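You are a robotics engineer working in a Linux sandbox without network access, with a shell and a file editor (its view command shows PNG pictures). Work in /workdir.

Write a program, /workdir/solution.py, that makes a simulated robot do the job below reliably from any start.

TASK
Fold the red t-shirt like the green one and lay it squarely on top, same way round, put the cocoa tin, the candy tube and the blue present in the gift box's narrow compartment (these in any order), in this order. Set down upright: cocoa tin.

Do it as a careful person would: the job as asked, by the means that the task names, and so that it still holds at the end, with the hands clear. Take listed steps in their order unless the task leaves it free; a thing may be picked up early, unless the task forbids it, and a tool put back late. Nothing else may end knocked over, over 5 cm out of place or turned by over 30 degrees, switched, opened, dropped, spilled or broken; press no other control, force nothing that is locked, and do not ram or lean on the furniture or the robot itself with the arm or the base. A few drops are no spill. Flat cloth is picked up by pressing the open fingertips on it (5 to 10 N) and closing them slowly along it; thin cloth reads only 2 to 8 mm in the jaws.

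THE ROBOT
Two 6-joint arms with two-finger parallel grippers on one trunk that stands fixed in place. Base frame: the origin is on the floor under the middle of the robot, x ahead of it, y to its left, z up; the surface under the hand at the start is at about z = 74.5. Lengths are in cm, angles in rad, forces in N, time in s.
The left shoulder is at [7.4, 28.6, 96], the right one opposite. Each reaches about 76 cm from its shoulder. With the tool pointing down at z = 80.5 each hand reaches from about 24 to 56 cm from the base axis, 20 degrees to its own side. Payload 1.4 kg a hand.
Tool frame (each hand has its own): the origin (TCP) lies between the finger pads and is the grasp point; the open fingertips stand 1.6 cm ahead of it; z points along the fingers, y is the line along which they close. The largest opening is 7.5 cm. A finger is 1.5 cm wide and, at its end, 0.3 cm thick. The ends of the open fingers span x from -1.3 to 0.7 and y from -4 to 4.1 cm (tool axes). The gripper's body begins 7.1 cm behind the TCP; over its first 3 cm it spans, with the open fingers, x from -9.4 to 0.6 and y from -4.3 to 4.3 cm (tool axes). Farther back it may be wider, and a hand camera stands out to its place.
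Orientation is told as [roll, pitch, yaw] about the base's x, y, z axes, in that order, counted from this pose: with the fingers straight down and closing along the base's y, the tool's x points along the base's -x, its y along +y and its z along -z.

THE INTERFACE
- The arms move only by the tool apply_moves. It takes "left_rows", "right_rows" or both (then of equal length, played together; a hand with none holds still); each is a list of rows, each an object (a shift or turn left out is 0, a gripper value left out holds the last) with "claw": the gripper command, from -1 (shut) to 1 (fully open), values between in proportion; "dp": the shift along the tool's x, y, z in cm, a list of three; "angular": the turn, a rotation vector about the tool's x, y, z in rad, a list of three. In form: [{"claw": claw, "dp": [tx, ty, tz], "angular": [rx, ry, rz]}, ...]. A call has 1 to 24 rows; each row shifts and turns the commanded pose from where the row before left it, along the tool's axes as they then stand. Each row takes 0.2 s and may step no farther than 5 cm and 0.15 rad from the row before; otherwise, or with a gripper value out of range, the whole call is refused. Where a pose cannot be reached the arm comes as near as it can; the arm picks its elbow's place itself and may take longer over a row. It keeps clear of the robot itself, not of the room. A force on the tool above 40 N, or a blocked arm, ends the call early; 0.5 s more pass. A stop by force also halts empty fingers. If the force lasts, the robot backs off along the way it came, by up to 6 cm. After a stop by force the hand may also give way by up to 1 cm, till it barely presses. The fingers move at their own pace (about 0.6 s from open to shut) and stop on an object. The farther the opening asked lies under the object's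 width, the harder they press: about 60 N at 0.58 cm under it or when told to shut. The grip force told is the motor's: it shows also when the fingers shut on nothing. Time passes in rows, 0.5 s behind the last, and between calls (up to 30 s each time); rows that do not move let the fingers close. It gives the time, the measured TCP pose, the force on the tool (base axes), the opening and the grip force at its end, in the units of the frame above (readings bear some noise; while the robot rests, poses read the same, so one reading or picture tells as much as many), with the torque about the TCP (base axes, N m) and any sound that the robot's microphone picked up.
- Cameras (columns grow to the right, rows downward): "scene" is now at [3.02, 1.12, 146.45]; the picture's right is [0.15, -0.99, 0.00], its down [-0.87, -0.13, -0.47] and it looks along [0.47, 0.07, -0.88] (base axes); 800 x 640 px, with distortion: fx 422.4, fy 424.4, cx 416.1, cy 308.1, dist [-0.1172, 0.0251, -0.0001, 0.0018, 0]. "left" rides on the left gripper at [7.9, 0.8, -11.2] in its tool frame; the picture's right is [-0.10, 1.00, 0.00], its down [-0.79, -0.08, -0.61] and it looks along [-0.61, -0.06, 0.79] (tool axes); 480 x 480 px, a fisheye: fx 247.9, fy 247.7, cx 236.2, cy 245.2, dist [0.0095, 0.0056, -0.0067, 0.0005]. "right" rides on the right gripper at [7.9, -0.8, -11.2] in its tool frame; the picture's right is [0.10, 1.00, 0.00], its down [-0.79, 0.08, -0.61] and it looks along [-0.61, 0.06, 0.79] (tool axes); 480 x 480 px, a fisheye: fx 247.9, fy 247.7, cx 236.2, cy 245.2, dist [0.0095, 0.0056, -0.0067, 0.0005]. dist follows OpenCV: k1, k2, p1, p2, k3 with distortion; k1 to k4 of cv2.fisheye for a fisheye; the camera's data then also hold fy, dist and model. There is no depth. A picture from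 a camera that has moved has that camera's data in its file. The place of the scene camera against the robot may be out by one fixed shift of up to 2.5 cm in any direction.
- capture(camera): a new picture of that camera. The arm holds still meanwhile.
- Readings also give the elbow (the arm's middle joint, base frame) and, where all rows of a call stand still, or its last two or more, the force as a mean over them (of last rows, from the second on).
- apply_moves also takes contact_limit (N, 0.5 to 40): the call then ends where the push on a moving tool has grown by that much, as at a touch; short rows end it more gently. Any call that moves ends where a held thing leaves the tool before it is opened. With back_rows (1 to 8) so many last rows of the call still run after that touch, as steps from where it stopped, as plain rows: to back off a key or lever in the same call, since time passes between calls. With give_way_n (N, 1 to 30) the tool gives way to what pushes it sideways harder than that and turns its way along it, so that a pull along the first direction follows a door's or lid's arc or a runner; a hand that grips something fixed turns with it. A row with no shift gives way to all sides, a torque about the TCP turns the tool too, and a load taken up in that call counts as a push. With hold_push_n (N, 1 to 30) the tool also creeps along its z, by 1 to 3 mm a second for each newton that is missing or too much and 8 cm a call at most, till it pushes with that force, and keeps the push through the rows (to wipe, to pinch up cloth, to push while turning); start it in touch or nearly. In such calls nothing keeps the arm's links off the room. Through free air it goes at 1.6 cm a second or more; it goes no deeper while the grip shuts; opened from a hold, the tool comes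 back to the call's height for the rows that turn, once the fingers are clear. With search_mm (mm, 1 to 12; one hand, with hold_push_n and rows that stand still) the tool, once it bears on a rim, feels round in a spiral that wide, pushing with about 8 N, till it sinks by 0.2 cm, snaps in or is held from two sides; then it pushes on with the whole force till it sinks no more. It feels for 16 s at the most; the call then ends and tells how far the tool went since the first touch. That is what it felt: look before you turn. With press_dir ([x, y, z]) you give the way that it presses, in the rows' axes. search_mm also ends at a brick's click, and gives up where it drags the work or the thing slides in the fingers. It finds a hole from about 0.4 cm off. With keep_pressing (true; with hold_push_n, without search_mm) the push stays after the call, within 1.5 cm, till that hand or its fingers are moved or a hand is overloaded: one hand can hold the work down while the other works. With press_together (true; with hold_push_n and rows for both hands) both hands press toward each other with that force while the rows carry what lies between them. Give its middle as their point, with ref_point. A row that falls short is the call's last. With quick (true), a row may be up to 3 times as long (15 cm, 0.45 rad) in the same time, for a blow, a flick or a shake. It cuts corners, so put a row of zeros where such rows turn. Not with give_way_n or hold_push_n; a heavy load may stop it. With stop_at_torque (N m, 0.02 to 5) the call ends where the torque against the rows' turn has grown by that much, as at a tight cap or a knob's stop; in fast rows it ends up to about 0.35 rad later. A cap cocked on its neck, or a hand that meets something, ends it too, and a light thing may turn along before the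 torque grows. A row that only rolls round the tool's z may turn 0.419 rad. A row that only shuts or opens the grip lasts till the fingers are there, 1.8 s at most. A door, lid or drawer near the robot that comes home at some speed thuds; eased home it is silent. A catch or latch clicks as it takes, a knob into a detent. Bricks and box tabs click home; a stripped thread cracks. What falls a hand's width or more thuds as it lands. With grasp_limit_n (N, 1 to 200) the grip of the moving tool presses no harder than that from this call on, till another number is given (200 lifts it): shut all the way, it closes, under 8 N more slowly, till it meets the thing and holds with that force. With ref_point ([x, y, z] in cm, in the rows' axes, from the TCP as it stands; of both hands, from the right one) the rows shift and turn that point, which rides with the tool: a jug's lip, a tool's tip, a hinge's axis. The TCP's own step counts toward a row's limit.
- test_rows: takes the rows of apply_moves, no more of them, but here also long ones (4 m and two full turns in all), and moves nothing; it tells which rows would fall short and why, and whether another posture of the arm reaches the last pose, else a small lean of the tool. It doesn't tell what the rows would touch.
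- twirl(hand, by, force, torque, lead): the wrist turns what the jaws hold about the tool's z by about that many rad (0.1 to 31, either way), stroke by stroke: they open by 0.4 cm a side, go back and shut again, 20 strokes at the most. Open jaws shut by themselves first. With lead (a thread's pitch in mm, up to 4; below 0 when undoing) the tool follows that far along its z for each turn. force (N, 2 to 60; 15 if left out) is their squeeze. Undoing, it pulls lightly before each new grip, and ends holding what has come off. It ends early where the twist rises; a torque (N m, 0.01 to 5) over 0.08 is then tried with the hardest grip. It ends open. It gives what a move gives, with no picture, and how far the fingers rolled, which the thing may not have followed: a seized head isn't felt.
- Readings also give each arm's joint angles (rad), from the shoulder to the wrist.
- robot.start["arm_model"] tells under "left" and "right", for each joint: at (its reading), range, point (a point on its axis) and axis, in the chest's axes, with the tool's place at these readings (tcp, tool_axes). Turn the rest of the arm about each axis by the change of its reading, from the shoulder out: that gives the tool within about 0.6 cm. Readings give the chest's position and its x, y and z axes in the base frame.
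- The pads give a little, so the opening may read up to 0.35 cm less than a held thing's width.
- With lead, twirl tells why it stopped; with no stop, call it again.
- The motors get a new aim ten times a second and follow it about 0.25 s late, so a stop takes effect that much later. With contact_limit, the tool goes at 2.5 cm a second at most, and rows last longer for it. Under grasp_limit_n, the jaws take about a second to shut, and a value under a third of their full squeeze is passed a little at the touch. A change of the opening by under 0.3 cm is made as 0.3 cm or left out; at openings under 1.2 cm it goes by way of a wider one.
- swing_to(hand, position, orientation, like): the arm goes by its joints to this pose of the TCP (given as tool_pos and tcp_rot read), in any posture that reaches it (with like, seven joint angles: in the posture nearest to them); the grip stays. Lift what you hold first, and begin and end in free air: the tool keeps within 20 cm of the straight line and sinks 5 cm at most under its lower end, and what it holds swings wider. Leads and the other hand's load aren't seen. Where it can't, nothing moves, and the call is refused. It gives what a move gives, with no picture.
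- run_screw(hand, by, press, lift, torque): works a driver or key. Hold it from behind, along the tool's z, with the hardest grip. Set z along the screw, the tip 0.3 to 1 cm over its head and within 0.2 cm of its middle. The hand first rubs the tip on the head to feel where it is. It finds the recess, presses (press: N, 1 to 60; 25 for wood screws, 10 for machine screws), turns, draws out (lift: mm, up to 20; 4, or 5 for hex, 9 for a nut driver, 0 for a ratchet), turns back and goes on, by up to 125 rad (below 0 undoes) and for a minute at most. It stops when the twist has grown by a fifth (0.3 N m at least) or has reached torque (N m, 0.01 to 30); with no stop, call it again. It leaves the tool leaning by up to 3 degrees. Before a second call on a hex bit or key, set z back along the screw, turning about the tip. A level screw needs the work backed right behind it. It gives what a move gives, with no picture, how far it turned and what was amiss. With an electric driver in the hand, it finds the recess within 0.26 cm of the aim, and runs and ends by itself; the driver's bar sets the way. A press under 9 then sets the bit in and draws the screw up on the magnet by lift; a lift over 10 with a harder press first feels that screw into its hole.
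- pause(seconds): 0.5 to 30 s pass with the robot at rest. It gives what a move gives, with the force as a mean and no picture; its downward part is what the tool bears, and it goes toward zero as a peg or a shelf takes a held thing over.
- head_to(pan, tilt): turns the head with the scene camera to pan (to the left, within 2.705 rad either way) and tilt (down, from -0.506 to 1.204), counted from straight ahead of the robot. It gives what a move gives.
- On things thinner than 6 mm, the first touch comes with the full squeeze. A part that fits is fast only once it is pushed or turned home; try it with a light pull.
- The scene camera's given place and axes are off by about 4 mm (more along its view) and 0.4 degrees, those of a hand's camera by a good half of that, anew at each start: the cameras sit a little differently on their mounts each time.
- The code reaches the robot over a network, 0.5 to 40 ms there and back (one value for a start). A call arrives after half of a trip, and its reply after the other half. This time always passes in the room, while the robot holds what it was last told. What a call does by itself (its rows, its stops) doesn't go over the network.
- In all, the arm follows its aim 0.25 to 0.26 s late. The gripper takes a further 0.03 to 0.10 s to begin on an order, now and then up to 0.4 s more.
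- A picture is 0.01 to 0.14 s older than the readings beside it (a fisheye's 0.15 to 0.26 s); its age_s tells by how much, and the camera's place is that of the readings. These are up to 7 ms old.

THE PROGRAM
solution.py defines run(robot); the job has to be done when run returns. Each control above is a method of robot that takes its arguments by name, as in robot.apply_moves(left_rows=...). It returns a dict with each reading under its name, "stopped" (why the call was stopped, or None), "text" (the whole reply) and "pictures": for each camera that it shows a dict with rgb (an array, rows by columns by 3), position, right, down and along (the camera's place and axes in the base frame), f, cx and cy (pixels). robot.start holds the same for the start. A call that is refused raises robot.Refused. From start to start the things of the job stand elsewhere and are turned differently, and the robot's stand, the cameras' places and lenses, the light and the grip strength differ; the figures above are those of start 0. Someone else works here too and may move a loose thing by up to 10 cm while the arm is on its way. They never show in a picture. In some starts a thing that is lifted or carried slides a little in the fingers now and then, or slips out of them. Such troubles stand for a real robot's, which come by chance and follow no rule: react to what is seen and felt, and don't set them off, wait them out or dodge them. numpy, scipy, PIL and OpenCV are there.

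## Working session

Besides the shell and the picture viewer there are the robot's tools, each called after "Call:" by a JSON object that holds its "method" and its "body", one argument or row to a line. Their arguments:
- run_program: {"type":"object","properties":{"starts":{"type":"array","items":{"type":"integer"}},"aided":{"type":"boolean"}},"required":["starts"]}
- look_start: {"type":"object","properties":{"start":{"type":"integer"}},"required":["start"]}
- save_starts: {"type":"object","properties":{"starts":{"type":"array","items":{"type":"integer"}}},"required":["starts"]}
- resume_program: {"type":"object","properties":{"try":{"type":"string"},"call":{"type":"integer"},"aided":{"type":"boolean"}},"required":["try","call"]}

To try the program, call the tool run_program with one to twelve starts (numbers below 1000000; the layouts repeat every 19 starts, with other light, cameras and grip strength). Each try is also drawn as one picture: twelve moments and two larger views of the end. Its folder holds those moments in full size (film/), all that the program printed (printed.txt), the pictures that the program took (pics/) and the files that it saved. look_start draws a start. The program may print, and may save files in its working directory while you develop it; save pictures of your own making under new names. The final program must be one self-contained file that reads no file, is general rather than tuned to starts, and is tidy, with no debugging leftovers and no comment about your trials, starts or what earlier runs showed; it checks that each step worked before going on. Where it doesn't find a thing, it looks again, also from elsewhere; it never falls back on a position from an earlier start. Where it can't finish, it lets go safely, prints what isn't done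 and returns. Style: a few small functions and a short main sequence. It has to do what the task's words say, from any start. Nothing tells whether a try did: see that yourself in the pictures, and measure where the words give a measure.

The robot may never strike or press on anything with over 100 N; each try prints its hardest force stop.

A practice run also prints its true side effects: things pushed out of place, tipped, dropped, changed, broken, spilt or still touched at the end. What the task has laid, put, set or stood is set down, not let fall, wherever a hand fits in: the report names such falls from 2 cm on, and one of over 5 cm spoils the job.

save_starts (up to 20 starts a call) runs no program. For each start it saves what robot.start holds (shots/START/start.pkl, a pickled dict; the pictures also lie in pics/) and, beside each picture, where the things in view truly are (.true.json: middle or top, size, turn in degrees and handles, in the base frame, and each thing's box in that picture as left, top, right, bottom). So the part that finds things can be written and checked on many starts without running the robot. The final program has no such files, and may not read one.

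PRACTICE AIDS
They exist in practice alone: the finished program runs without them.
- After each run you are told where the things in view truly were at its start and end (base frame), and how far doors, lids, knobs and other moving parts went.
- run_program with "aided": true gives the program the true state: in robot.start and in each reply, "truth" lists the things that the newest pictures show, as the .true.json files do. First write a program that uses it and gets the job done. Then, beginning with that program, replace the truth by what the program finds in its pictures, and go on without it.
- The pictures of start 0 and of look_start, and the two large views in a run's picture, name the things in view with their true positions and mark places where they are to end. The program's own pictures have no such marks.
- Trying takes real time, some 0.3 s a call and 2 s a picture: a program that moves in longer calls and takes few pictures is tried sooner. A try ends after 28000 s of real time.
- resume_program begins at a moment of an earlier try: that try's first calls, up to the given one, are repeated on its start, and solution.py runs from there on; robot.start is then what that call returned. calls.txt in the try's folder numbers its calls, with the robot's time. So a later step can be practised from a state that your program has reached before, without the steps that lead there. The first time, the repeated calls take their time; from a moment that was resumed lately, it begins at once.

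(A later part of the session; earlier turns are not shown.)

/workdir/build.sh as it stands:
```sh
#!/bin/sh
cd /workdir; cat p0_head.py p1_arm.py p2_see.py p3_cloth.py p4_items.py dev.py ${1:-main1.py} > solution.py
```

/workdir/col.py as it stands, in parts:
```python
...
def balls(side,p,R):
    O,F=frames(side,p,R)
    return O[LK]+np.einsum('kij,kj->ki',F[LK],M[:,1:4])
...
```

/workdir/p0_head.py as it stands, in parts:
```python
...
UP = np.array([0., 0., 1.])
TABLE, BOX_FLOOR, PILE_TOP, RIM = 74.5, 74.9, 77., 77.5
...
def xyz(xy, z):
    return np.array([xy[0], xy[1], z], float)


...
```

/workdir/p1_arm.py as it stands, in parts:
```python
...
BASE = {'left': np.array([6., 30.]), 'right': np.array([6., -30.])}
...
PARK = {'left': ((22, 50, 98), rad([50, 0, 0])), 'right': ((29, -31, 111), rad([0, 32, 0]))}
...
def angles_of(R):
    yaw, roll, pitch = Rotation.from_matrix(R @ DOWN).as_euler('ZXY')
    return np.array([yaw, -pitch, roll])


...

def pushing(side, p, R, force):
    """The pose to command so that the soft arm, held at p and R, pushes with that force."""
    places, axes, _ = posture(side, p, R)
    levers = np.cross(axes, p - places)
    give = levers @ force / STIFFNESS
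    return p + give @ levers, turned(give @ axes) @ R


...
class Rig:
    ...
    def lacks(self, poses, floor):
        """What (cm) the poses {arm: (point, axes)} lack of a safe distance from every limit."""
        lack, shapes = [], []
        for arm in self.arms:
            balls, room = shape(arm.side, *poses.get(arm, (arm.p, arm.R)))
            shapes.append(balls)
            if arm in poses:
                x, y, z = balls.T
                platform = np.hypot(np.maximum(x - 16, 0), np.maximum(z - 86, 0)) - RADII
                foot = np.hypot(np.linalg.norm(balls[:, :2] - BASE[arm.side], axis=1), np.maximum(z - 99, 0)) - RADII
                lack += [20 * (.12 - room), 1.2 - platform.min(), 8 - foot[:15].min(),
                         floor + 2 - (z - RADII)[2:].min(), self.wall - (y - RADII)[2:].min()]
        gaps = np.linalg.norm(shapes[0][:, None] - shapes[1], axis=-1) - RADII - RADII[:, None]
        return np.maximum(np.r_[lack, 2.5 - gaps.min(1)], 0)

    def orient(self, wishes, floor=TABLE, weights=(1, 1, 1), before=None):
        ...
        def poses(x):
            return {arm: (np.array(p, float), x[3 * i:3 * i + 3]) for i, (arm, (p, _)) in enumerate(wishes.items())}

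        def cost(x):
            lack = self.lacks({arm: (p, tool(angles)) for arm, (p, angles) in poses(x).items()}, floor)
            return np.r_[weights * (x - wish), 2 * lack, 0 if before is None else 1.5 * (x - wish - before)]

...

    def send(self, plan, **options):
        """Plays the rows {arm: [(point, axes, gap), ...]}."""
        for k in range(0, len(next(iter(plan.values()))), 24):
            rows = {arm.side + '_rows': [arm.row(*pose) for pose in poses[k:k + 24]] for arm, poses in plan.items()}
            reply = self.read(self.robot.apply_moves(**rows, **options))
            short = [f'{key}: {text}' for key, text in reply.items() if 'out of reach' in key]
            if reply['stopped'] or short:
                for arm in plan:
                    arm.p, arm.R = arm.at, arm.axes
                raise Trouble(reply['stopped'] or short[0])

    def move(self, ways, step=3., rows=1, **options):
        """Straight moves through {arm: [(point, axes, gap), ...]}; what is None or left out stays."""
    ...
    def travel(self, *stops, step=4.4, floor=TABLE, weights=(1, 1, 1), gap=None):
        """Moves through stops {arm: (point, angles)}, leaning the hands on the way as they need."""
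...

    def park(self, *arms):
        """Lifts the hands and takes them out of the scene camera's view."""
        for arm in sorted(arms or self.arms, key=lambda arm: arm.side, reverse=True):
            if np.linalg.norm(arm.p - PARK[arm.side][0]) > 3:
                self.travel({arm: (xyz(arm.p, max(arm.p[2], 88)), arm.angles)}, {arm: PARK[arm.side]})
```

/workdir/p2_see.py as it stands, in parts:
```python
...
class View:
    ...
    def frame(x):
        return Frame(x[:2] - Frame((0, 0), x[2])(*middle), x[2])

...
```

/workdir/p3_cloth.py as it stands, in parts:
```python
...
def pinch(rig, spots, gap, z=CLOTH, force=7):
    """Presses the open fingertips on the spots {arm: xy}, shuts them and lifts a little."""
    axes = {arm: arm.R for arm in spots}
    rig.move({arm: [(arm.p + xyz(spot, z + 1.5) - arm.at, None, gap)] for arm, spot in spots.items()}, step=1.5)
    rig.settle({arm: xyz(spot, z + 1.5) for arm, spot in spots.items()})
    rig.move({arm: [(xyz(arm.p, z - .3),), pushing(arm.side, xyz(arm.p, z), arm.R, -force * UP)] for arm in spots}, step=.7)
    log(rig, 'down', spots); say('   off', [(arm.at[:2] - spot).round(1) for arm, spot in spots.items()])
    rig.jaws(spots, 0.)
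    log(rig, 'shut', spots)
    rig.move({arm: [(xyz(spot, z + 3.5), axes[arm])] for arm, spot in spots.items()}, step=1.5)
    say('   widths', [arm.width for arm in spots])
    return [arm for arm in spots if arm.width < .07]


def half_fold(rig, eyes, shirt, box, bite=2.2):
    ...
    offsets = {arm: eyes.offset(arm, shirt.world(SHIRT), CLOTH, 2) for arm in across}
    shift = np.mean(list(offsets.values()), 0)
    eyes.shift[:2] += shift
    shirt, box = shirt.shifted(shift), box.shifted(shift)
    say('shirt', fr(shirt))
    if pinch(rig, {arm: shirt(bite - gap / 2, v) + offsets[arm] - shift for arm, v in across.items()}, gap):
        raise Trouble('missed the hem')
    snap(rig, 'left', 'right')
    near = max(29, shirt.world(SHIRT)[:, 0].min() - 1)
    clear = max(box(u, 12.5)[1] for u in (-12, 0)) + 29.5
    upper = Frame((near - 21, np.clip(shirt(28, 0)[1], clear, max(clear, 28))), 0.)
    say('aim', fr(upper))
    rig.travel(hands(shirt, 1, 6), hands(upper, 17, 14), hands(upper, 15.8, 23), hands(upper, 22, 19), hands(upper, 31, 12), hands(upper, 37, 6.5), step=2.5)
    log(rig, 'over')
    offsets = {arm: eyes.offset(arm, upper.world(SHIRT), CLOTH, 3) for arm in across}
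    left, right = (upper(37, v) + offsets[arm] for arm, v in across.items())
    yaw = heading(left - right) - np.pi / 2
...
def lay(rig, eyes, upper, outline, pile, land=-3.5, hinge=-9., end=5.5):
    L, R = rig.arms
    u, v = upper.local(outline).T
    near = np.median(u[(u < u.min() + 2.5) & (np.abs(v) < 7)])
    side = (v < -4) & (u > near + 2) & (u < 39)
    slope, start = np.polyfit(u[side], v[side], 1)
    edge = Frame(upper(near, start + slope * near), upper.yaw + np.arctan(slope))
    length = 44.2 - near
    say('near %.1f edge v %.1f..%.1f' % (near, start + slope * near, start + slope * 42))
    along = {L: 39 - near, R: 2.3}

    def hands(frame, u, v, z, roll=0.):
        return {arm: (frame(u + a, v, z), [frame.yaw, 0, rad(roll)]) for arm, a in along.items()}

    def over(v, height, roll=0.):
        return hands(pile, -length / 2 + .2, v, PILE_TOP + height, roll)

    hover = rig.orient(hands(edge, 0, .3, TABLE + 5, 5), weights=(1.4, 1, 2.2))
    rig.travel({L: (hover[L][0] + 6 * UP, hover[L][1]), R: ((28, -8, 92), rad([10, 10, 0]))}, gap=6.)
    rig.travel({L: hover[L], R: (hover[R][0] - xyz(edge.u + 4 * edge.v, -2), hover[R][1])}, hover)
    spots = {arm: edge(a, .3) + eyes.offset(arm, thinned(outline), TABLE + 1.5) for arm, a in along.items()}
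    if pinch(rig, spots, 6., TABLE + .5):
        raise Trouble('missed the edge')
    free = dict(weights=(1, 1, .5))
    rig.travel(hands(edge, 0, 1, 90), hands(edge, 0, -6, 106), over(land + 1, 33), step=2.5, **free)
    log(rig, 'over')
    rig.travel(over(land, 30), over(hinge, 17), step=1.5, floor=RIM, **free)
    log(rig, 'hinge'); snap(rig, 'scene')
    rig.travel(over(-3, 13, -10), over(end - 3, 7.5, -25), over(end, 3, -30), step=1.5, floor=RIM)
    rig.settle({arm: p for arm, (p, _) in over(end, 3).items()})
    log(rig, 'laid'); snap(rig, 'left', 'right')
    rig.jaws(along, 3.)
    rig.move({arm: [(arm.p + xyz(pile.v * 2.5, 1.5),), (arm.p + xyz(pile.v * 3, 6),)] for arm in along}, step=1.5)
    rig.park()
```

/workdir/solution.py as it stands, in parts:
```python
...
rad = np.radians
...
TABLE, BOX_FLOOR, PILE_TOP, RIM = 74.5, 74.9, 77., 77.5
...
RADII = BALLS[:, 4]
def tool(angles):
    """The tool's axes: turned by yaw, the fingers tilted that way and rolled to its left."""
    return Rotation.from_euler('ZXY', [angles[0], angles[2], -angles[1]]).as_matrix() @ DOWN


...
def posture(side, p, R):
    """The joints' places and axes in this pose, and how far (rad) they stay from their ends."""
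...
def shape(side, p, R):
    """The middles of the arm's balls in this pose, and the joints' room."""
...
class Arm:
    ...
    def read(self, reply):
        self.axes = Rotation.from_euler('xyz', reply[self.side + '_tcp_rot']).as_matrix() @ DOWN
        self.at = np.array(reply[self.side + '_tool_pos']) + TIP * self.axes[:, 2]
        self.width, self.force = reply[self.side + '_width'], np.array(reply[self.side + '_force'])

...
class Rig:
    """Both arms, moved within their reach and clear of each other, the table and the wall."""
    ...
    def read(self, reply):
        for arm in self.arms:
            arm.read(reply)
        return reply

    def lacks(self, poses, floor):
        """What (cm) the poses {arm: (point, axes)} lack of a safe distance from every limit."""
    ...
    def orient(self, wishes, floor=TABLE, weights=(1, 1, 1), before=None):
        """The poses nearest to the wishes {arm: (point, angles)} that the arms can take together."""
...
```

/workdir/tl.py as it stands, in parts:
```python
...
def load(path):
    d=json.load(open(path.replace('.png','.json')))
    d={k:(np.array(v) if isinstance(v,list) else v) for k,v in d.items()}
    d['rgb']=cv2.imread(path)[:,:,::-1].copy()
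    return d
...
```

View /workdir/start0/pics/000_scene.png

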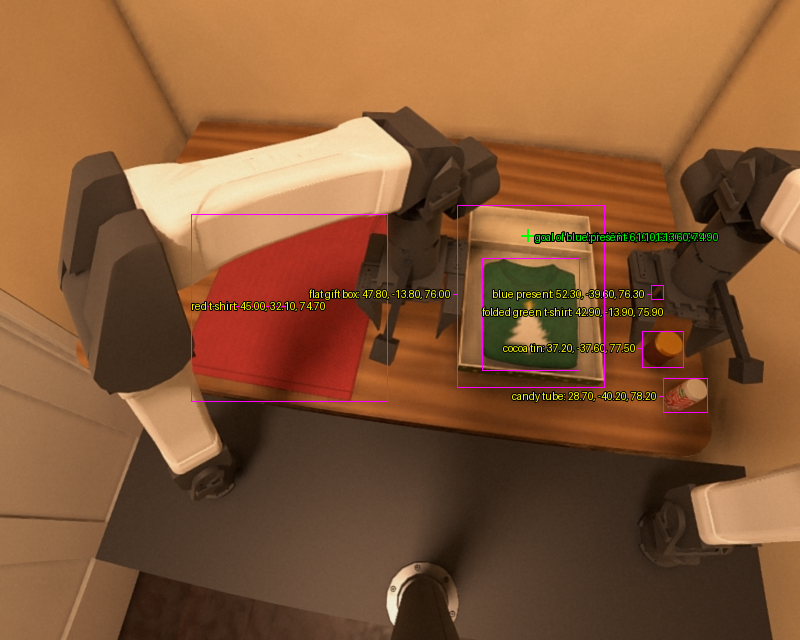

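```bash
cd /workdir && cat > t1.py <<'E'
import sys,pickle
exec(open('/workdir/solution.py').read())
class F: start=pickle.load(open('/workdir/shots/0/start.pkl','rb'))
rig=Rig(F); L,R=rig.arms
w={L:((47,13,106),[0,0,0]),R:((32,13,106),[0,0,0])}
o=rig.orient(w,weights=(1,1,.5))
print({a.side:np.degrees(v[1]).round() for a,v in o.items()}, rig.lacks({a:(p,tool(x)) for a,(p,x) in o.items()},TABLE).round(1))
for roll in range(-80,81,20):
    print(roll,[round(posture(s,np.array(p,float),tool(rad([0,t,roll])))[2],2) for s,p in (('left',(47,13,106)),('right',(32,13,106))) for t in (0,20,40,60)])
E
python t1.py; cat runs/013_start0/log.txt
```

```text
{'left': array([ -7.,  21., -15.]), 'right': array([18., 26., 19.])} [0. 0. 0. 0. 0. 0. 0. 0. 0. 0. 0. 0. 0. 0. 0. 0. 0. 0. 0. 0. 0. 0. 0. 0.
 0. 0. 0. 0. 0. 0. 0.]
-80 [np.float64(-0.0), np.float64(1.01), np.float64(0.75), np.float64(0.57), np.float64(-2.45), np.float64(-2.21), np.float64(-1.81), np.float64(-1.31)]
-60 [np.float64(-0.09), np.float64(0.87), np.float64(1.04), np.float64(0.74), np.float64(-2.37), np.float64(-2.12), np.float64(-1.71), np.float64(-1.19)]
-40 [np.float64(-0.37), np.float64(0.5), np.float64(1.05), np.float64(0.92), np.float64(-2.09), np.float64(-1.81), np.float64(-1.41), np.float64(-0.89)]
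-20 [np.float64(-0.6), np.float64(0.2), np.float64(0.78), np.float64(1.09), np.float64(-1.66), np.float64(-1.35), np.float64(-0.96), np.float64(-0.5)]
0 [np.float64(-0.82), np.float64(-0.3), np.float64(0.56), np.float64(1.15), np.float64(-1.13), np.float64(-0.8), np.float64(-0.45), np.float64(0.31)]
20 [np.float64(-1.03), np.float64(-0.51), np.float64(0.36), np.float64(1.07), np.float64(-0.57), np.float64(-0.03), np.float64(0.51), np.float64(0.84)]
40 [np.float64(-1.21), np.float64(-0.69), np.float64(0.16), np.float64(1.08), np.float64(0.43), np.float64(0.8), np.float64(0.89), np.float64(0.86)]
60 [np.float64(-1.33), np.float64(-0.84), np.float64(-0.11), np.float64(1.23), np.float64(1.0), np.float64(0.84), np.float64(0.76), np.float64(0.73)]
80 [np.float64(-1.35), np.float64(-1.22), np.float64(-0.77), np.float64(1.0), np.float64(0.7), np.float64(0.62), np.float64(0.59), np.float64(0.57)]
pick [ 0. -7.  1. -1. 14. 10.] 0.6981545832689462
hover   t=68 l [47.1 19.6 77. ] d[-0.3 -1.1 -1.3] r[ 1. -0.  2.] F[-2.  1.  1.] w 5.98 g 0 | r [30.9 18.7 77.2] d[ 1.  -0.5 -1.8] r[ 1. -0.  1.] F[ 0. -0.  2.] w 5.99 g 0
down    t=70 l [47.3 19.5 75. ] d[-0.5 -0.9 -2.1] r[ 0. -1.  2.] F[ 2. -0.  4.] w 5.98 g 0 | r [30.8 18.3 75.5] d[ 0.  -2.5 -3.9] r[ 6. -2.  1.] F[-1. -2.  8.] w 6.01 g 0
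shut    t=76 l [47.2 19.8 75. ] d[-0.3 -1.2 -2.1] r[ 1. -0.  2.] F[1. 1. 7.] w 0.74 g 60 | r [31.1 19.  75.8] d[-0.4 -3.2 -4.1] r[ 7. -3.  1.] F[-0. -0.  8.] w 0.69 g 32
raised  t=77 l [46.2 20.2 75.8] d[ 0.7 -1.1  1.7] r[2. 2. 2.] F[ 0. -0. -2.] w 0.74 g 60 | r [30.8 18.6 76.3] d[ 0.6 -0.3  1.2] r[0. 0. 1.] F[ 1. -0. -1.] w 0.69 g 31
lack 0.9 [ 2. -6.  1. -0. 14. 11.]
lack 1.1 [ 4. -4.  0.  1. 13. 11.]
lack 1.0 [ 5. -1.  0.  1. 11. 12.]
lack 0.9 [ 7. -0. -1.  1. 10. 14.]
lack 0.9 [14. -2. -6.  9. 11. 15.]
lack 0.9 [20. -2. -6.  8. 10. 17.]
angles [20. -2. -6.  8. 10. 17.]
lifted  t=80 l [46.2 20.9 87.8] d[ 0.6 -1.   2.2] r[ 3.  3. -1.] F[-1.  1. -2.] w 0.73 g 60 | r [30.7 19.3 87.8] d[ 0.6 -0.1  2.2] r[-2. -0. -1.] F[ 1.  1. -1.] w 0.67 g 32
lack 0.9 [21. -2. -7.  8. 11. 18.]
lack 0.9 [21. -1. -8.  8. 11. 18.]
lack 1.2 [ 33.  -4. -13.  -2.  13.  16.]
angles [ 10.  13. -52.  -3.  10.  28.]
over    t=86 l [ 49.6  -8.6 108.9] d[-0.1 -1.1  1.1] r[4. 2. 1.] F[-2.  1.  0.] w 0.69 g 60 | r [ 34.4  -9.9 109.7] d[-0.3 -0.2  0.3] r[-2. -0. -0.] F[4. 1. 2.] w 0.67 g 30
angles [  9.  11. -51.   1.   1.  13.]
hinge   t=90 l [ 49.9 -20.1  93.4] d[-0.1 -1.1  0.6] r[2. 2. 0.] F[ 0. -1.  2.] w 0.69 g 60 | r [ 34.5 -20.8  94.9] d[-0.3 -0.8 -0.9] r[ 1. -2.  0.] F[0. 2. 0.] w 0.67 g 31
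angles [ -2.  -1. -39.  -6.  -1.  -9.]
laid    t=95 l [49.9 -5.7 80.9] d[-0.4 -0.6 -0.9] r[2. 0. 3.] F[-1.  0.  0.] w 0.69 g 60 | r [33.8 -6.1 80.5] d[ 0.2 -0.4 -0.5] r[ 2. -1.  1.] F[-3. -2. -0.] w 0.66 g 31
{'name': 'red t-shirt', 'centre': [41.6, -10.1, 78.3], 'corners': [[52.7, -1.9, 77.4], [31.9, -2.6, 78.5], [31.6, -18.0, 78.9], [53.4, -18.8, 77.9]], 'top_z': 81.0, 'own_corners': [[52.4, -3.4, 76.3], [53.7, -12.5, 78.1], [44.8, -6.0, 77.1], [40.2, -7.3, 77.1]], 'lies_open': 0.27, 'neck': [51.4, -12.0, 78.7]}
```

```bash
cd /workdir && python - <<'E'
import re
s=open('p1_arm.py').read()
old=s[s.index("        def cost(x):\n            lack = self.lacks"):s.index("    def send(self")]
new='''        def cost(change):
            lack = self.lacks({arm: (p, tool(angles)) for arm, (p, angles) in poses(first + change).items()}, floor)
            return np.r_[weights * (first + change - wish), 2 * lack, 0 if before is None else 1.5 * change]

        first = wish if before is None else wish + before
        return poses(first + least_squares(cost, np.zeros(len(wish)), x_scale=.3, ftol=1e-3, xtol=1e-3).x)

'''
s=s.replace(old,new)
old=s[s.index("    def park(self"):]
new='''    def park(self, *arms):
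        """Lifts the hands and takes them out of the scene camera's view."""
        arms = [arm for arm in arms or self.arms if np.linalg.norm(arm.p - PARK[arm.side][0]) > 3]
        if arms:
            self.travel({arm: (xyz(arm.p, max(arm.p[2], 88)), arm.angles) for arm in arms}, {arm: PARK[arm.side] for arm in arms})
'''
s=s.replace(old,new)
open('p1_arm.py','w').write(s)
s=open('p3_cloth.py').read()
s=s.replace('''    rig.move({arm: [(xyz(arm.p, z - .3),), pushing(arm.side, xyz(arm.p, z), arm.R, -force * UP)] for arm in spots}, step=.7)
''','''    press = {arm: pushing(arm.side, xyz(arm.p, z), arm.R, -force * UP) for arm in spots}
    press = rig.orient({arm: (p, angles_of(R)) for arm, (p, R) in press.items()}, TABLE - 5, (4, 4, 4))
    rig.move({arm: [(xyz(arm.p, z - .3),), (p, tool(angles))] for arm, (p, angles) in press.items()}, step=.7)
''')
s=s.replace('''    rig.move({arm: [(arm.p + xyz(pile.v * 2.5, 1.5),), (arm.p + xyz(pile.v * 3, 6),)] for arm in along}, step=1.5)
''','''    rig.travel(*({arm: (arm.p + xyz(pile.v * v, z), arm.angles) for arm in along} for v, z in ((2.5, 1.5), (3, 6))), step=1.5, floor=RIM)
''')
open('p3_cloth.py','w').write(s)
E
./build.sh && (python fake.py 0 1 2 3 4 5 6 7 8 9 > /tmp/a.txt & python fake.py 10 11 12 13 14 15 16 17 18 > /tmp/b.txt; wait; cat /tmp/a.txt /tmp/b.txt)
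```

```text
0
   t=75
   pinch:460 1.6 platR row 1 [23. 47. 75.] [22. 18. 75.]
   pinch:462 1.6 platR row 0 [22. 47. 74.] [22. 17. 72.]
   pinch:464 1.6 platR row 0 [22. 47. 75.] [22. 17. 73.]
   lay:565 1.4 arms  row 7 [47. 19. 80.] [32. 19. 79.]
   pinch:456 1.4 arms  row 2 [47. 19. 76.] [32. 19. 76.]
   pinch:460 1.4 arms  row 3 [47. 19. 74.] [32. 19. 74.]
   pinch:464 1.4 arms  row 5 [47. 19. 79.] [32. 19. 78.]
   lay:570 1.5 arms  row 6 [47. 20. 88.] [32. 20. 88.]
   lay:574 1.9 arms  row 19 [49. -8. 80.] [34. -9. 80.]
   lay:577 1.3 arms  row 1 [49. -8. 80.] [34. -9. 80.]
   lay:578 1.3 arms  row 1 [49. -6. 82.] [34. -6. 82.]
   park:256 1.3 arms  row 0 [49. -5. 88.] [34. -6. 88.]
1
   t=75
   lay:565 1.5 arms  row 7 [47. 19. 80.] [32. 19. 80.]
   pinch:456 1.5 arms  row 2 [47. 19. 76.] [32. 19. 76.]
   pinch:460 1.5 arms  row 2 [47. 19. 75.] [32. 19. 75.]
   pinch:464 1.5 arms  row 5 [47. 19. 79.] [32. 19. 79.]
   lay:570 1.5 arms  row 6 [47. 20. 88.] [32. 20. 88.]
   lay:574 2.4 arms  row 10 [ 48. -15.  85.] [ 33. -15.  85.]
   lay:578 1.2 arms  row 5 [48. -9. 86.] [33. -8. 86.]
2
   t=73
   lay:565 1.2 arms  row 7 [47. 18. 80.] [32. 18. 79.]
   pinch:456 1.2 arms  row 2 [47. 18. 76.] [32. 18. 76.]
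   pinch:460 1.2 arms  row 2 [47. 18. 75.] [32. 18. 75.]
   pinch:464 1.2 arms  row 5 [47. 18. 79.] [32. 18. 78.]
   lay:570 1.2 arms  row 4 [47. 19. 90.] [32. 19. 90.]
3
   t=75
   lay:565 1.8 arms  row 8 [47. 24. 79.] [32. 23. 80.]
   lay:570 1.6 arms  row 6 [47. 24. 92.] [32. 24. 92.]
   lay:574 1.5 arms  row 12 [48. -6. 83.] [33. -6. 83.]
4
   t=75
   lay:565 1.5 arms  row 7 [47. 19. 80.] [32. 19. 80.]
   pinch:456 1.5 arms  row 2 [47. 19. 76.] [32. 19. 76.]
   pinch:460 1.5 arms  row 2 [47. 19. 75.] [32. 19. 75.]
   pinch:464 1.5 arms  row 5 [47. 19. 79.] [32. 19. 79.]
   lay:570 1.5 arms  row 6 [47. 20. 88.] [32. 20. 88.]
   lay:574 1.4 arms  row 14 [ 45. -11.  83.] [ 30. -12.  83.]
5
   t=75
   lay:565 1.5 arms  row 7 [47. 19. 80.] [32. 19. 79.]
   pinch:456 1.5 arms  row 2 [47. 19. 76.] [32. 19. 76.]
   pinch:460 1.5 arms  row 2 [47. 19. 75.] [32. 19. 75.]
   pinch:464 1.5 arms  row 5 [47. 19. 79.] [32. 19. 78.]
   lay:570 1.5 arms  row 6 [47. 20. 88.] [32. 20. 88.]
6
   t=73
   lay:565 1.3 arms  row 8 [47. 20. 79.] [32. 20. 79.]
   pinch:456 1.3 arms  row 1 [47. 20. 76.] [32. 20. 76.]
   pinch:460 1.3 arms  row 2 [47. 20. 75.] [32. 20. 75.]
   pinch:464 1.3 arms  row 5 [47. 20. 78.] [32. 20. 78.]
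   lay:570 1.2 arms  row 6 [47. 19. 95.] [32. 19. 95.]
   lay:574 1.4 arms  row 10 [ 44. -12.  85.] [ 29. -10.  85.]
7
   t=75
   lay:565 1.5 arms  row 7 [47. 19. 79.] [32. 19. 79.]
   pinch:456 1.5 arms  row 1 [47. 19. 76.] [32. 19. 76.]
   pinch:460 1.5 arms  row 2 [47. 19. 75.] [32. 19. 75.]
   pinch:464 1.5 arms  row 5 [47. 19. 78.] [32. 19. 78.]
   lay:570 1.5 arms  row 6 [47. 20. 88.] [32. 20. 88.]
   lay:574 1.3 arms  row 10 [ 42. -17.  85.] [ 27. -18.  85.]
8
   t=75
   lay:565 1.5 arms  row 7 [47. 19. 79.] [32. 19. 80.]
   pinch:456 1.5 arms  row 1 [47. 19. 76.] [32. 19. 76.]
   pinch:460 1.5 arms  row 2 [47. 19. 75.] [32. 19. 75.]
   pinch:464 1.5 arms  row 5 [47. 19. 78.] [32. 19. 79.]
   lay:570 1.5 arms  row 6 [47. 20. 88.] [32. 20. 88.]
   lay:574 1.6 arms  row 19 [ 49. -11.  80.] [ 34. -15.  80.]
   lay:577 1.6 arms  row 1 [ 49. -11.  80.] [ 34. -15.  80.]
   lay:578 1.6 arms  row 5 [48. -8. 86.] [ 34. -12.  86.]
   park:256 1.6 arms  row 0 [48. -8. 88.] [ 34. -12.  88.]
9
   t=74
   lay:565 2.2 arms  row 8 [47. 24. 80.] [32. 23. 80.]
   lay:570 1.3 arms  row 7 [47. 22. 95.] [32. 22. 95.]
10
   t=74
   pinch:460 1.6 platR row 0 [23. 46. 76.] [22. 16. 76.]
   pinch:462 1.6 platR row 0 [22. 46. 74.] [21. 15. 72.]
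   pinch:464 1.6 platR row 0 [23. 46. 75.] [22. 16. 74.]
   lay:565 2.2 arms  row 8 [47. 23. 80.] [32. 22. 80.]
   lay:570 1.4 arms  row 7 [47. 22. 92.] [32. 22. 92.]
   lay:574 2.7 arms  row 10 [36. -8. 85.] [21. -8. 85.]
   lay:577 2.6 arms  row 1 [36. -5. 80.] [21. -5. 80.]
   lay:578 1.5 arms  row 0 [36. -4. 80.] [21. -4. 80.]
11
   t=74
   lay:565 2.2 arms  row 8 [47. 23. 79.] [32. 22. 80.]
   lay:570 1.3 arms  row 6 [47. 22. 95.] [32. 22. 95.]
   lay:574 2.9 arms  row 6 [ 44. -15.  90.] [ 29. -13.  90.]
12
   t=76
   lay:565 1.3 arms  row 7 [50. 19. 80.] [35. 19. 79.]
   pinch:456 1.3 arms  row 2 [50. 19. 76.] [35. 19. 76.]
   pinch:460 1.6 arms  row 9 [50. 19. 73.] [34. 16. 71.]
   pinch:462 1.6 arms  row 1 [50. 19. 73.] [34. 16. 71.]
   pinch:464 1.6 arms  row 0 [50. 19. 74.] [34. 17. 72.]
   lay:570 1.2 arms  row 0 [50. 19. 81.] [35. 19. 81.]
   lay:574 2.0 arms  row 15 [ 54. -13.  81.] [ 39. -16.  81.]
13
   t=75
   lay:570 2.4 arms  row 6 [47. 26. 89.] [32. 26. 89.]
   lay:574 1.7 arms  row 4 [ 46. -11.  90.] [ 31. -11.  90.]
14
   t=75
   lay:565 2.4 arms  row 8 [47. 21. 80.] [32. 20. 80.]
   lay:570 1.4 arms  row 6 [47. 20. 92.] [32. 20. 92.]
15
   t=75
   lay:565 1.4 arms  row 7 [47. 19. 79.] [32. 19. 79.]
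   pinch:456 1.4 arms  row 1 [47. 19. 76.] [32. 19. 76.]
   pinch:460 2.2 arms  row 5 [47. 19. 74.] [31. 18. 73.]
   pinch:464 2.2 arms  row 2 [47. 19. 76.] [31. 18. 75.]
   lay:570 1.4 arms  row 5 [47. 20. 88.] [32. 20. 88.]
   lay:574 2.3 arms  row 18 [48. -9. 81.] [33. -9. 81.]
16
   t=84
   lay:565 1.3 arms  row 6 [47. 14. 80.] [32. 14. 79.]
   pinch:456 1.3 arms  row 0 [47. 14. 79.] [32. 14. 78.]
   pinch:460 1.4 arms  row 7 [47. 15. 73.] [31. 12. 72.]
   pinch:462 1.4 arms  row 1 [47. 15. 73.] [31. 12. 72.]
   pinch:464 1.4 arms  row 0 [47. 14. 74.] [31. 12. 73.]
   lay:570 1.3 arms  row 0 [47. 14. 81.] [32. 14. 81.]
   lay:570 1.9 arms  row 4 [ 53. -23. 110.] [ 39. -20. 110.]
   lay:572 2.3 arms  row 11 [ 53. -25. 107.] [ 38. -21. 107.]
   lay:572 2.2 arms  row 0 [ 52. -30.  95.] [ 37. -26.  95.]
   lay:574 2.8 arms  row 11 [ 55. -20.  85.] [ 40. -16.  85.]
17
   t=76
   lay:565 2.3 arms  row 8 [48. 22. 79.] [33. 21. 80.]
   lay:570 1.4 arms  row 12 [ 48.  18. 100.] [ 33.  18. 100.]
   lay:574 2.3 arms  row 5 [ 48. -15.  90.] [ 33. -15.  90.]
18
   t=73
   lay:565 1.5 arms  row 6 [49. 13. 80.] [33. 13. 79.]
   pinch:456 1.5 arms  row 2 [49. 13. 76.] [33. 13. 76.]
   pinch:460 1.5 arms  row 2 [49. 13. 75.] [33. 13. 75.]
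   pinch:464 1.5 arms  row 4 [49. 13. 79.] [33. 13. 78.]
   lay:570 1.4 arms  row 4 [49. 14. 90.] [33. 14. 90.]
```

```bash
cd /workdir && cat > t1.py <<'E'
import sys,pickle
exec(open('/workdir/solution.py').read())
np.set_printoptions(linewidth=200,suppress=True)
def clear(pl,al,pr,ar):
    a,ra=shape('left',np.array(pl,float),tool(rad(al))); b,rb=shape('right',np.array(pr,float),tool(rad(ar)))
    g=np.linalg.norm(a[:,None]-b,axis=-1)-RADII-RADII[:,None]
    i,j=np.unravel_index(g.argmin(),g.shape)
    return '%5.1f(%2d,%2d)'%(g.min(),i,j),ra,rb
for yl,yr in ((0,0),(20,0),(-20,0),(0,20),(20,20)):
  print('yaw',yl,yr)
  for tl in (-15,-7,0,10):
    print('  tl',tl,[clear((47,19,75),(yl,tl,0),(32,19,75),(yr,tr,10))[0] for tr in (5,15,25,35)],round(clear((47,19,75),(yl,tl,0),(32,19,75),(yr,15,10))[1],2))
print('pile')
for yl,yr in ((0,0),(-20,0),(20,0),(0,20)):
  print('yaw',yl,yr)
  for tl in (-15,-7,0,10):
    print('  tl',tl,[clear((49,-8,80),(yl,tl,-39),(34,-8,80),(yr,tr,-10))[0] for tr in (-5,5,15,25,35)],round(clear((49,-8,80),(yl,tl,-39),(32,19,75),(yr,15,10))[1],2))
E
python t1.py
```

```text
yaw 0 0
  tl -15 [' -1.5(18,14)', ' -2.4(18,11)', ' -1.5(19,11)', ' -2.9(19,11)'] 0.03
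  tl -7 ['  0.7( 8,11)', '  1.4( 8, 6)', '  2.1( 8, 6)', '  1.6(19,11)'] 0.4
  tl 0 ['  0.2( 8, 7)', '  1.1( 8, 6)', '  0.9( 8, 6)', '  2.6( 8, 6)'] 0.63
  tl 10 [' -0.2( 8, 7)', '  0.3( 8, 7)', '  1.5( 8, 6)', '  1.9( 8, 6)'] 0.93
yaw 20 0
  tl -15 ['  1.2(18,14)', '  0.7(18,11)', '  0.7(19,11)', ' -0.3(19,11)'] 0.19
  tl -7 ['  0.4( 8,10)', '  0.6( 8, 6)', '  1.8( 8, 6)', '  2.7(19,11)'] 0.46
  tl 0 [' -0.2( 8, 7)', ' -0.1( 8, 6)', '  0.1( 8, 6)', '  2.5( 8, 6)'] 0.65
  tl 10 [' -0.7( 8, 7)', ' -0.2( 9, 6)', '  0.8( 8, 6)', '  1.7( 8, 6)'] 0.91
yaw -20 0
  tl -15 [' -3.5(18,14)', ' -3.6(18,11)', ' -2.3(19,11)', ' -4.3(19,11)'] -0.06
  tl -7 [' -0.0( 8,11)', '  0.9( 8, 4)', '  2.3( 8, 4)', '  1.2(19,11)'] 0.38
  tl 0 ['  1.1( 8,11)', ' -0.2( 8, 4)', '  0.7( 8, 4)', '  3.0( 8, 4)'] 0.62
  tl 10 [' -1.0( 9, 4)', '  0.5( 9, 4)', '  1.1( 8, 4)', '  2.2( 8, 4)'] 0.94
yaw 0 20
  tl -15 [' -2.8(18,14)', ' -2.7(18,11)', ' -1.9(18,11)', ' -0.8(19,11)'] 0.03
  tl -7 [' -0.3( 8,10)', '  0.3( 8, 6)', '  0.9( 8, 6)', '  2.6(19,11)'] 0.4
  tl 0 [' -1.1( 8, 7)', '  0.2( 8, 6)', ' -0.7( 8, 6)', '  1.6( 8, 6)'] 0.63
  tl 10 [' -0.9( 8, 7)', ' -1.0( 9, 6)', '  1.0( 8, 6)', '  1.2( 8, 6)'] 0.93
yaw 20 20
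  tl -15 [' -0.0(18,14)', '  0.5(18,11)', '  1.1(18,11)', '  1.4(19,11)'] 0.19
  tl -7 [' -0.2( 8,10)', '  1.8( 8, 6)', '  1.7( 8, 6)', '  3.4( 8, 6)'] 0.46
  tl 0 [' -0.2( 8,10)', '  1.3( 8, 7)', '  0.9( 8, 6)', '  1.9( 8, 6)'] 0.65
  tl 10 ['  0.3( 8,12)', '  0.3( 8, 7)', '  1.2( 8, 5)', '  0.7( 8, 5)'] 0.91
pile
yaw 0 0
  tl -15 ['  0.9( 8,11)', '  1.4( 8,11)', '  3.1( 8, 4)', '  3.7(18,11)', '  4.9(18,11)'] -0.64
  tl -7 ['  1.0( 9,11)', '  2.0( 8, 4)', '  1.3( 8, 4)', '  2.5( 8, 4)', '  4.6( 8, 4)'] -0.35
  tl 0 ['  0.6(14,11)', '  0.9( 9, 4)', '  0.8( 8, 4)', '  1.2( 8, 4)', '  3.0( 8, 4)'] 0.27
  tl 10 [' -1.3(13,11)', ' -0.3(14,11)', '  1.0( 9, 4)', '  1.6( 8, 4)', '  2.2( 8, 4)'] 0.71
yaw -20 0
  tl -15 ['  1.4( 8,11)', '  0.1(18,11)', '  0.4(18,11)', '  2.2(18,11)', '  4.8(18,11)'] -1.22
  tl -7 ['  1.9( 8,11)', '  2.5(18,11)', '  1.7(18,11)', '  2.3(18,11)', '  4.1(18,11)'] -0.88
  tl 0 ['  1.9( 9,11)', '  2.7(16,11)', '  3.6(18,11)', '  3.2(18,11)', '  4.2(18,11)'] -0.6
  tl 10 ['  1.0(14,11)', '  1.9(15,11)', '  3.5( 8, 4)', '  4.2( 8, 4)', '  5.7( 8, 4)'] 0.01
yaw 20 0
  tl -15 ['  0.7( 9,11)', '  1.3( 9, 4)', ' -0.3( 8, 4)', '  0.7( 8, 4)', '  3.1( 8, 4)'] 0.29
  tl -7 [' -0.1(13,11)', ' -0.6( 9, 4)', '  0.6( 8, 4)', ' -0.4( 8, 4)', '  1.5( 8, 4)'] 0.61
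  tl 0 [' -1.5(13,11)', ' -0.5(14,11)', '  0.1( 9, 4)', '  1.3( 8, 4)', '  1.7( 8, 4)'] 0.81
  tl 10 [' -2.5(10,11)', ' -2.6(13,11)', ' -1.3(14,11)', '  1.1(14,11)', '  1.5( 8, 1)'] 0.98
yaw 0 20
  tl -15 [' -0.4( 8,11)', '  1.8( 8,11)', '  4.0(18,11)', '  5.6(18,11)', '  8.0(18,11)'] -0.64
  tl -7 ['  1.1( 8,11)', '  0.7( 8, 4)', '  2.2( 8, 4)', '  4.5( 8, 4)', '  6.9( 8, 4)'] -0.35
  tl 0 ['  0.6(14,11)', ' -0.8( 8, 4)', '  0.4( 8, 4)', '  2.8( 8, 4)', '  5.2( 8, 4)'] 0.27
  tl 10 [' -1.8(14,11)', ' -0.0(14,11)', '  0.8( 8, 4)', '  1.9( 8, 4)', '  3.7( 8, 4)'] 0.71
```

```bash
cd /workdir && python - <<'E'
s=open('p3_cloth.py').read()
s=s.replace("along = {L: 39 - near, R: 2.3}","along = {L: 39.5 - near, R: 2.}\n    tilt = {L: rad(-4), R: rad(26)}")
s=s.replace("[frame.yaw, 0, rad(roll)]) for arm, a in along.items()}","[frame.yaw, tilt[arm], rad(roll)]) for arm, a in along.items()}")
s=s.replace("R: ((28, -8, 92), rad([10, 10, 0]))}, gap=6.)","R: ((28, -8, 92), rad([10, 20, 0]))}, gap=6.)")
open('p3_cloth.py','w').write(s)
E
./build.sh && (python fake.py 0 1 2 3 4 5 6 7 8 9 > /tmp/a.txt & python fake.py 10 11 12 13 14 15 16 17 18 > /tmp/b.txt; wait; cat /tmp/a.txt /tmp/b.txt)
```

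```text
0
   t=72
   pinch:460 1.6 platR row 1 [23. 47. 75.] [22. 18. 75.]
   pinch:462 1.6 platR row 0 [22. 47. 74.] [22. 17. 72.]
   pinch:464 1.6 platR row 0 [22. 47. 75.] [22. 17. 73.]
   pinch:456 1.6 platR row 2 [47. 19. 76.] [31. 19. 77.]
   pinch:460 2.2 platR row 6 [47. 20. 74.] [31. 18. 73.]
   pinch:462 2.2 platR row 0 [47. 20. 73.] [30. 17. 72.]
   pinch:464 2.2 platR row 0 [47. 20. 74.] [30. 17. 73.]
1
   t=74
   pinch:456 1.7 platR row 2 [48. 19. 76.] [32. 19. 76.]
   pinch:460 2.2 platR row 6 [47. 19. 74.] [31. 17. 73.]
   pinch:462 2.2 platR row 0 [47. 20. 73.] [30. 17. 72.]
   pinch:464 2.2 platR row 0 [47. 19. 74.] [30. 17. 73.]
2
   t=74
   pinch:456 1.7 platR row 2 [48. 18. 76.] [32. 18. 76.]
   pinch:460 2.2 platR row 6 [47. 19. 74.] [31. 17. 73.]
   pinch:462 2.2 platR row 0 [47. 19. 73.] [30. 16. 72.]
   pinch:464 2.2 platR row 0 [47. 19. 74.] [30. 16. 73.]
   lay:575 2.2 arms  row 6 [ 51. -20.  90.] [ 35. -19.  90.]
3
   t=74
4
   t=73
   pinch:456 1.7 platR row 2 [48. 19. 76.] [31. 19. 76.]
   pinch:460 2.2 platR row 6 [47. 19. 74.] [31. 17. 73.]
   pinch:462 2.2 platR row 0 [47. 20. 73.] [30. 17. 72.]
   pinch:464 2.2 platR row 0 [47. 19. 74.] [30. 17. 73.]
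5
   t=75
   pinch:456 1.7 platR row 2 [48. 19. 76.] [32. 19. 76.]
   pinch:460 2.2 platR row 6 [47. 19. 74.] [31. 17. 73.]
   pinch:462 2.2 platR row 0 [47. 20. 73.] [30. 17. 72.]
   pinch:464 2.2 platR row 0 [47. 19. 74.] [30. 17. 73.]
   lay:571 2.3 arms  row 2 [ 48. -18. 110.] [ 32. -15. 110.]
   lay:573 2.0 arms  row 6 [ 48. -20. 107.] [ 32. -17. 107.]
6
   t=73
   pinch:456 1.4 platR row 1 [47. 20. 76.] [31. 20. 76.]
   pinch:460 2.2 platR row 9 [47. 20. 73.] [30. 17. 71.]
   pinch:462 2.2 platR row 0 [47. 20. 73.] [30. 17. 71.]
   pinch:464 2.2 platR row 0 [47. 20. 74.] [30. 18. 72.]
7
   t=73
   pinch:456 1.7 platR row 1 [47. 19. 76.] [31. 19. 76.]
   pinch:460 2.2 platR row 6 [47. 19. 74.] [31. 17. 73.]
   pinch:462 2.2 platR row 0 [47. 20. 73.] [30. 17. 72.]
   pinch:464 2.2 platR row 0 [47. 19. 74.] [30. 17. 73.]
8
   t=73
   pinch:456 1.7 platR row 2 [48. 19. 76.] [31. 19. 76.]
   pinch:460 2.2 platR row 6 [47. 19. 74.] [31. 17. 73.]
   pinch:462 2.2 platR row 0 [47. 20. 73.] [30. 17. 72.]
   pinch:464 2.2 platR row 0 [47. 19. 74.] [30. 17. 73.]
9
   t=76
   lay:571 2.4 arms  row 1 [ 52. -12. 110.] [ 36. -10. 110.]
   lay:573 2.1 arms  row 5 [ 52. -14. 107.] [ 36. -12. 107.]
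10
   t=72
   pinch:460 1.6 platR row 0 [23. 46. 76.] [22. 16. 76.]
   pinch:462 1.6 platR row 0 [22. 46. 74.] [21. 15. 72.]
   pinch:464 1.6 platR row 0 [23. 46. 75.] [22. 16. 74.]
11
   t=73
12
   t=77
13
   t=73
14
   t=75
   pinch:456 1.2 platR row 2 [48. 21. 76.] [32. 21. 76.]
   pinch:460 2.2 platR row 10 [47. 21. 73.] [30. 18. 71.]
   pinch:462 2.2 platR row 0 [47. 21. 73.] [30. 18. 71.]
   pinch:464 2.1 platR row 0 [47. 21. 74.] [30. 18. 72.]
   lay:575 2.9 arms  row 6 [ 57. -16.  90.] [ 41. -17.  90.]
15
   t=73
   pinch:456 1.6 platR row 1 [47. 19. 76.] [31. 19. 76.]
   pinch:460 2.2 platR row 6 [47. 20. 74.] [31. 18. 73.]
   pinch:462 2.2 platR row 0 [47. 20. 73.] [30. 17. 72.]
   pinch:464 2.2 platR row 0 [47. 20. 74.] [30. 17. 73.]
16
   t=77
   pinch:456 1.7 platR row 1 [48. 14. 78.] [31. 14. 77.]
   pinch:460 2.2 platR row 5 [47. 14. 74.] [31. 13. 73.]
   pinch:462 2.2 platR row 0 [47. 15. 73.] [30. 12. 72.]
   pinch:464 2.2 platR row 0 [47. 15. 74.] [30. 12. 73.]
   lay:571 2.7 arms  row 2 [ 54. -23. 110.] [ 38. -19. 110.]
   lay:575 1.2 arms  row 18 [ 55. -20.  85.] [ 40. -16.  85.]
17
   t=74
18
   t=74
```

```bash
cd /workdir && python - <<'E'
s=open('p1_arm.py').read()
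s=s.replace("platform = np.hypot(np.maximum(x - 16, 0), np.maximum(z - 86, 0)) - RADII","platform = beyond(x - 16, z - 86) - RADII")
s=s.replace("foot = np.hypot(np.linalg.norm(balls[:, :2] - BASE[arm.side], axis=1), np.maximum(z - 99, 0)) - RADII","foot = beyond(np.linalg.norm(balls[:, :2] - BASE[arm.side], axis=1), z - 99) - RADII")
s=s.replace('''def pushing(side''','''def beyond(a, b):
    """The signed distance from the corner in which both a and b are below zero."""
    return np.hypot(np.maximum(a, 0), np.maximum(b, 0)) + np.minimum(np.maximum(a, b), 0)


def pushing(side''')
open('p1_arm.py','w').write(s)
s=open('p3_cloth.py').read()
s=s.replace("R: rad(26)}","R: rad(23)}").replace("near = max(29, ","near = max(30, ")
open('p3_cloth.py','w').write(s)
E
./build.sh && (python fake.py 0 1 2 3 4 5  > /tmp/a.txt & python fake.py 10 12 14 16 18 > /tmp/b.txt; wait; cat /tmp/a.txt /tmp/b.txt)
```

```text
0
   t=72
   pinch:465 1.6 platR row 2 [23. 47. 74.] [22. 18. 74.]
1
   t=74
2
   t=74
3
   t=75
   lay:578 1.3 arms  row 16 [ 48. -18.  94.] [ 32. -18.  94.]
4
   t=73
5
   t=77
   lay:576 1.7 arms  row 2 [ 48. -18. 110.] [ 32. -15. 110.]
   lay:578 2.7 arms  row 10 [ 48. -20. 107.] [ 32. -17. 107.]
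10
   t=73
   pinch:465 1.8 platR row 2 [23. 46. 74.] [22. 16. 74.]
12
   t=76
14
   t=75
   lay:580 2.9 arms  row 5 [ 57. -16.  90.] [ 41. -17.  90.]
16
   t=78
   lay:576 2.9 arms  row 2 [ 54. -23. 110.] [ 38. -19. 110.]
   lay:578 3.4 arms  row 8 [ 54. -25. 107.] [ 38. -21. 107.]
   park:261 2.2 arms  row 1 [ 56. -12.  88.] [ 41. -10.  89.]
18
   t=77
   lay:580 3.0 arms  row 7 [ 57. -23.  90.] [ 41. -24.  90.]
```

Call:
{"method": "run_program", "body": {
  "starts": [0,1,3,4],
  "aided": true
}}

```text
start 0: the program ran to its end; ended at 15 s after 15 calls; force stops 0; side effects: none; picture: runs/016_start0/film.png
truly, at the start (base frame, cm): red t-shirt middle [45.0, 32.1, 74.7], its own corners (two of the hem, then the upper outer ends) [[21.6, 15.8, 74.7], [22.1, 49.1, 74.7], [56.9, 57.1, 74.8], [56.1, 6.7, 74.8]], the middle of its top edge [65.3, 31.8, 74.7], 100% lying open; cocoa tin middle [37.2, -37.6, 77.5], turned -13.0 degrees; gift box's narrow compartment top [61.1, -13.6, 74.9], turned -89.0 degrees; candy tube middle [28.7, -40.2, 78.2], turned 169.0 degrees; blue present middle [52.3, -39.6, 76.3], turned -17.0 degrees; folded green t-shirt middle [42.9, -13.9, 75.9], turned -89.0 degrees; flat gift box middle [47.8, -13.8, 76.0], turned -89.0 degrees
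truly, at the end (base frame, cm): red t-shirt middle [45.0, 32.1, 74.7], its own corners (two of the hem, then the upper outer ends) [[21.6, 15.8, 74.7], [22.1, 49.1, 74.7], [56.9, 57.1, 74.8], [56.1, 6.7, 74.8]], the middle of its top edge [65.3, 31.8, 74.7], 100% lying open; cocoa tin middle [37.2, -37.6, 77.5], turned -13.0 degrees; gift box's narrow compartment top [61.1, -13.6, 74.9], turned -89.0 degrees; candy tube middle [28.7, -40.2, 78.2], turned 169.0 degrees; blue present middle [52.3, -39.6, 76.3], turned -17.0 degrees; folded green t-shirt middle [42.9, -13.9, 75.9], turned -89.0 degrees; flat gift box middle [47.8, -13.8, 76.0], turned -89.0 degrees

start 1: the program ran to its end; ended at 137 s after 86 calls; force stops 0; side effects: none; picture: runs/016_start1/film.png
truly, at the start (base frame, cm): red t-shirt middle [48.6, 35.6, 74.7], its own corners (two of the hem, then the upper outer ends) [[23.9, 21.3, 74.7], [27.2, 54.5, 74.7], [62.5, 59.6, 74.8], [57.6, 9.4, 74.8]], the middle of its top edge [68.8, 33.7, 74.7], 100% lying open; cocoa tin middle [33.6, -35.4, 77.5], turned -82.0 degrees; gift box's narrow compartment top [59.4, -17.8, 74.9], turned -92.0 degrees; candy tube middle [23.4, -30.9, 78.2], turned -173.0 degrees; blue present middle [43.1, -35.5, 76.3], turned 79.0 degrees; folded green t-shirt middle [41.3, -17.3, 75.9], turned -92.0 degrees; flat gift box middle [46.2, -17.4, 76.0], turned -92.0 degrees
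truly, at the end (base frame, cm): red t-shirt middle [39.9, -19.3, 78.9], its own corners (two of the hem, then the upper outer ends) [[47.5, -18.1, 77.4], [44.1, -17.0, 77.1], [44.5, -20.7, 77.1], [41.6, -19.2, 77.3]], the middle of its top edge [50.8, -22.5, 77.8], 26% lying open; cocoa tin middle [33.6, -35.4, 77.5], turned -82.0 degrees; gift box's narrow compartment top [59.4, -17.8, 74.9], turned -92.0 degrees; candy tube middle [23.4, -30.9, 78.2], turned -173.0 degrees; blue present middle [43.1, -35.5, 76.3], turned 79.0 degrees; folded green t-shirt middle [41.3, -17.3, 75.9], turned -92.0 degrees; flat gift box middle [46.2, -17.4, 76.0], turned -92.0 degrees

start 3: the program ran to its end; ended at 139 s after 86 calls; force stops 0; side effects: none; picture: runs/016_start3/film.png
truly, at the start (base frame, cm): red t-shirt middle [54.9, 36.4, 74.7], its own corners (two of the hem, then the upper outer ends) [[33.8, 17.2, 74.7], [30.0, 50.3, 74.7], [63.5, 62.7, 74.8], [69.2, 12.6, 74.8]], the middle of its top edge [75.1, 38.7, 74.7], 100% lying open; cocoa tin middle [51.3, -30.1, 77.5], turned 14.0 degrees; gift box's narrow compartment top [59.5, -9.4, 74.9], turned -91.0 degrees; candy tube middle [27.5, -27.6, 78.2], turned -157.0 degrees; blue present middle [37.7, -34.1, 76.3], turned -26.0 degrees; folded green t-shirt middle [41.4, -9.1, 75.9], turned -91.0 degrees; flat gift box middle [46.3, -9.2, 76.0], turned -91.0 degrees
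truly, at the end (base frame, cm): red t-shirt middle [40.2, -8.5, 78.5], its own corners (two of the hem, then the upper outer ends) [[50.5, -2.6, 78.1], [49.6, -10.3, 77.1], [41.8, -7.0, 77.1], [42.3, -8.9, 77.4]], the middle of its top edge [51.2, -11.6, 77.4], 26% lying open; cocoa tin middle [51.3, -30.1, 77.5], turned 14.0 degrees; gift box's narrow compartment top [59.5, -9.4, 74.9], turned -91.0 degrees; candy tube middle [27.5, -27.6, 78.2], turned -157.0 degrees; blue present middle [37.7, -34.1, 76.3], turned -26.0 degrees; folded green t-shirt middle [41.4, -9.1, 75.9], turned -91.0 degrees

start 4: the program ran to its end; ended at 27 s after 20 calls; force stops 0; side effects: eve tee is still touched; picture: runs/016_start4/film.png
truly, at the start (base frame, cm): red t-shirt middle [50.6, 29.2, 74.7], its own corners (two of the hem, then the upper outer ends) [[24.0, 18.9, 74.7], [32.3, 51.1, 74.7], [68.0, 50.8, 74.8], [55.4, 2.0, 74.8]], the middle of its top edge [70.2, 24.2, 74.7], 100% lying open; cocoa tin middle [32.0, -35.2, 77.5], turned -40.0 degrees; gift box's narrow compartment top [57.0, -12.5, 74.9], turned -83.0 degrees; candy tube middle [55.7, -35.7, 78.2], turned 23.0 degrees; blue present middle [40.7, -33.5, 76.3], turned 26.0 degrees; folded green t-shirt middle [39.0, -14.7, 75.9], turned -84.0 degrees; flat gift box middle [43.9, -14.0, 76.0], turned -83.0 degrees
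truly, at the end (base frame, cm): red t-shirt middle [49.6, 29.5, 74.9], its own corners (two of the hem, then the upper outer ends) [[25.3, 18.6, 76.5], [32.1, 50.1, 77.2], [66.6, 51.3, 74.7], [54.8, 2.3, 74.8]], the middle of its top edge [69.3, 24.7, 74.7], 100% lying open; cocoa tin middle [32.0, -35.2, 77.5], turned -40.0 degrees; gift box's narrow compartment top [57.0, -12.5, 74.9], turned -83.0 degrees; candy tube middle [55.7, -35.7, 78.2], turned 23.0 degrees; blue present middle [40.7, -33.5, 76.3], turned 26.0 degrees; folded green t-shirt middle [39.0, -14.7, 75.9], turned -84.0 degrees; flat gift box middle [43.9, -14.0, 76.0], turned -83.0 degrees
```

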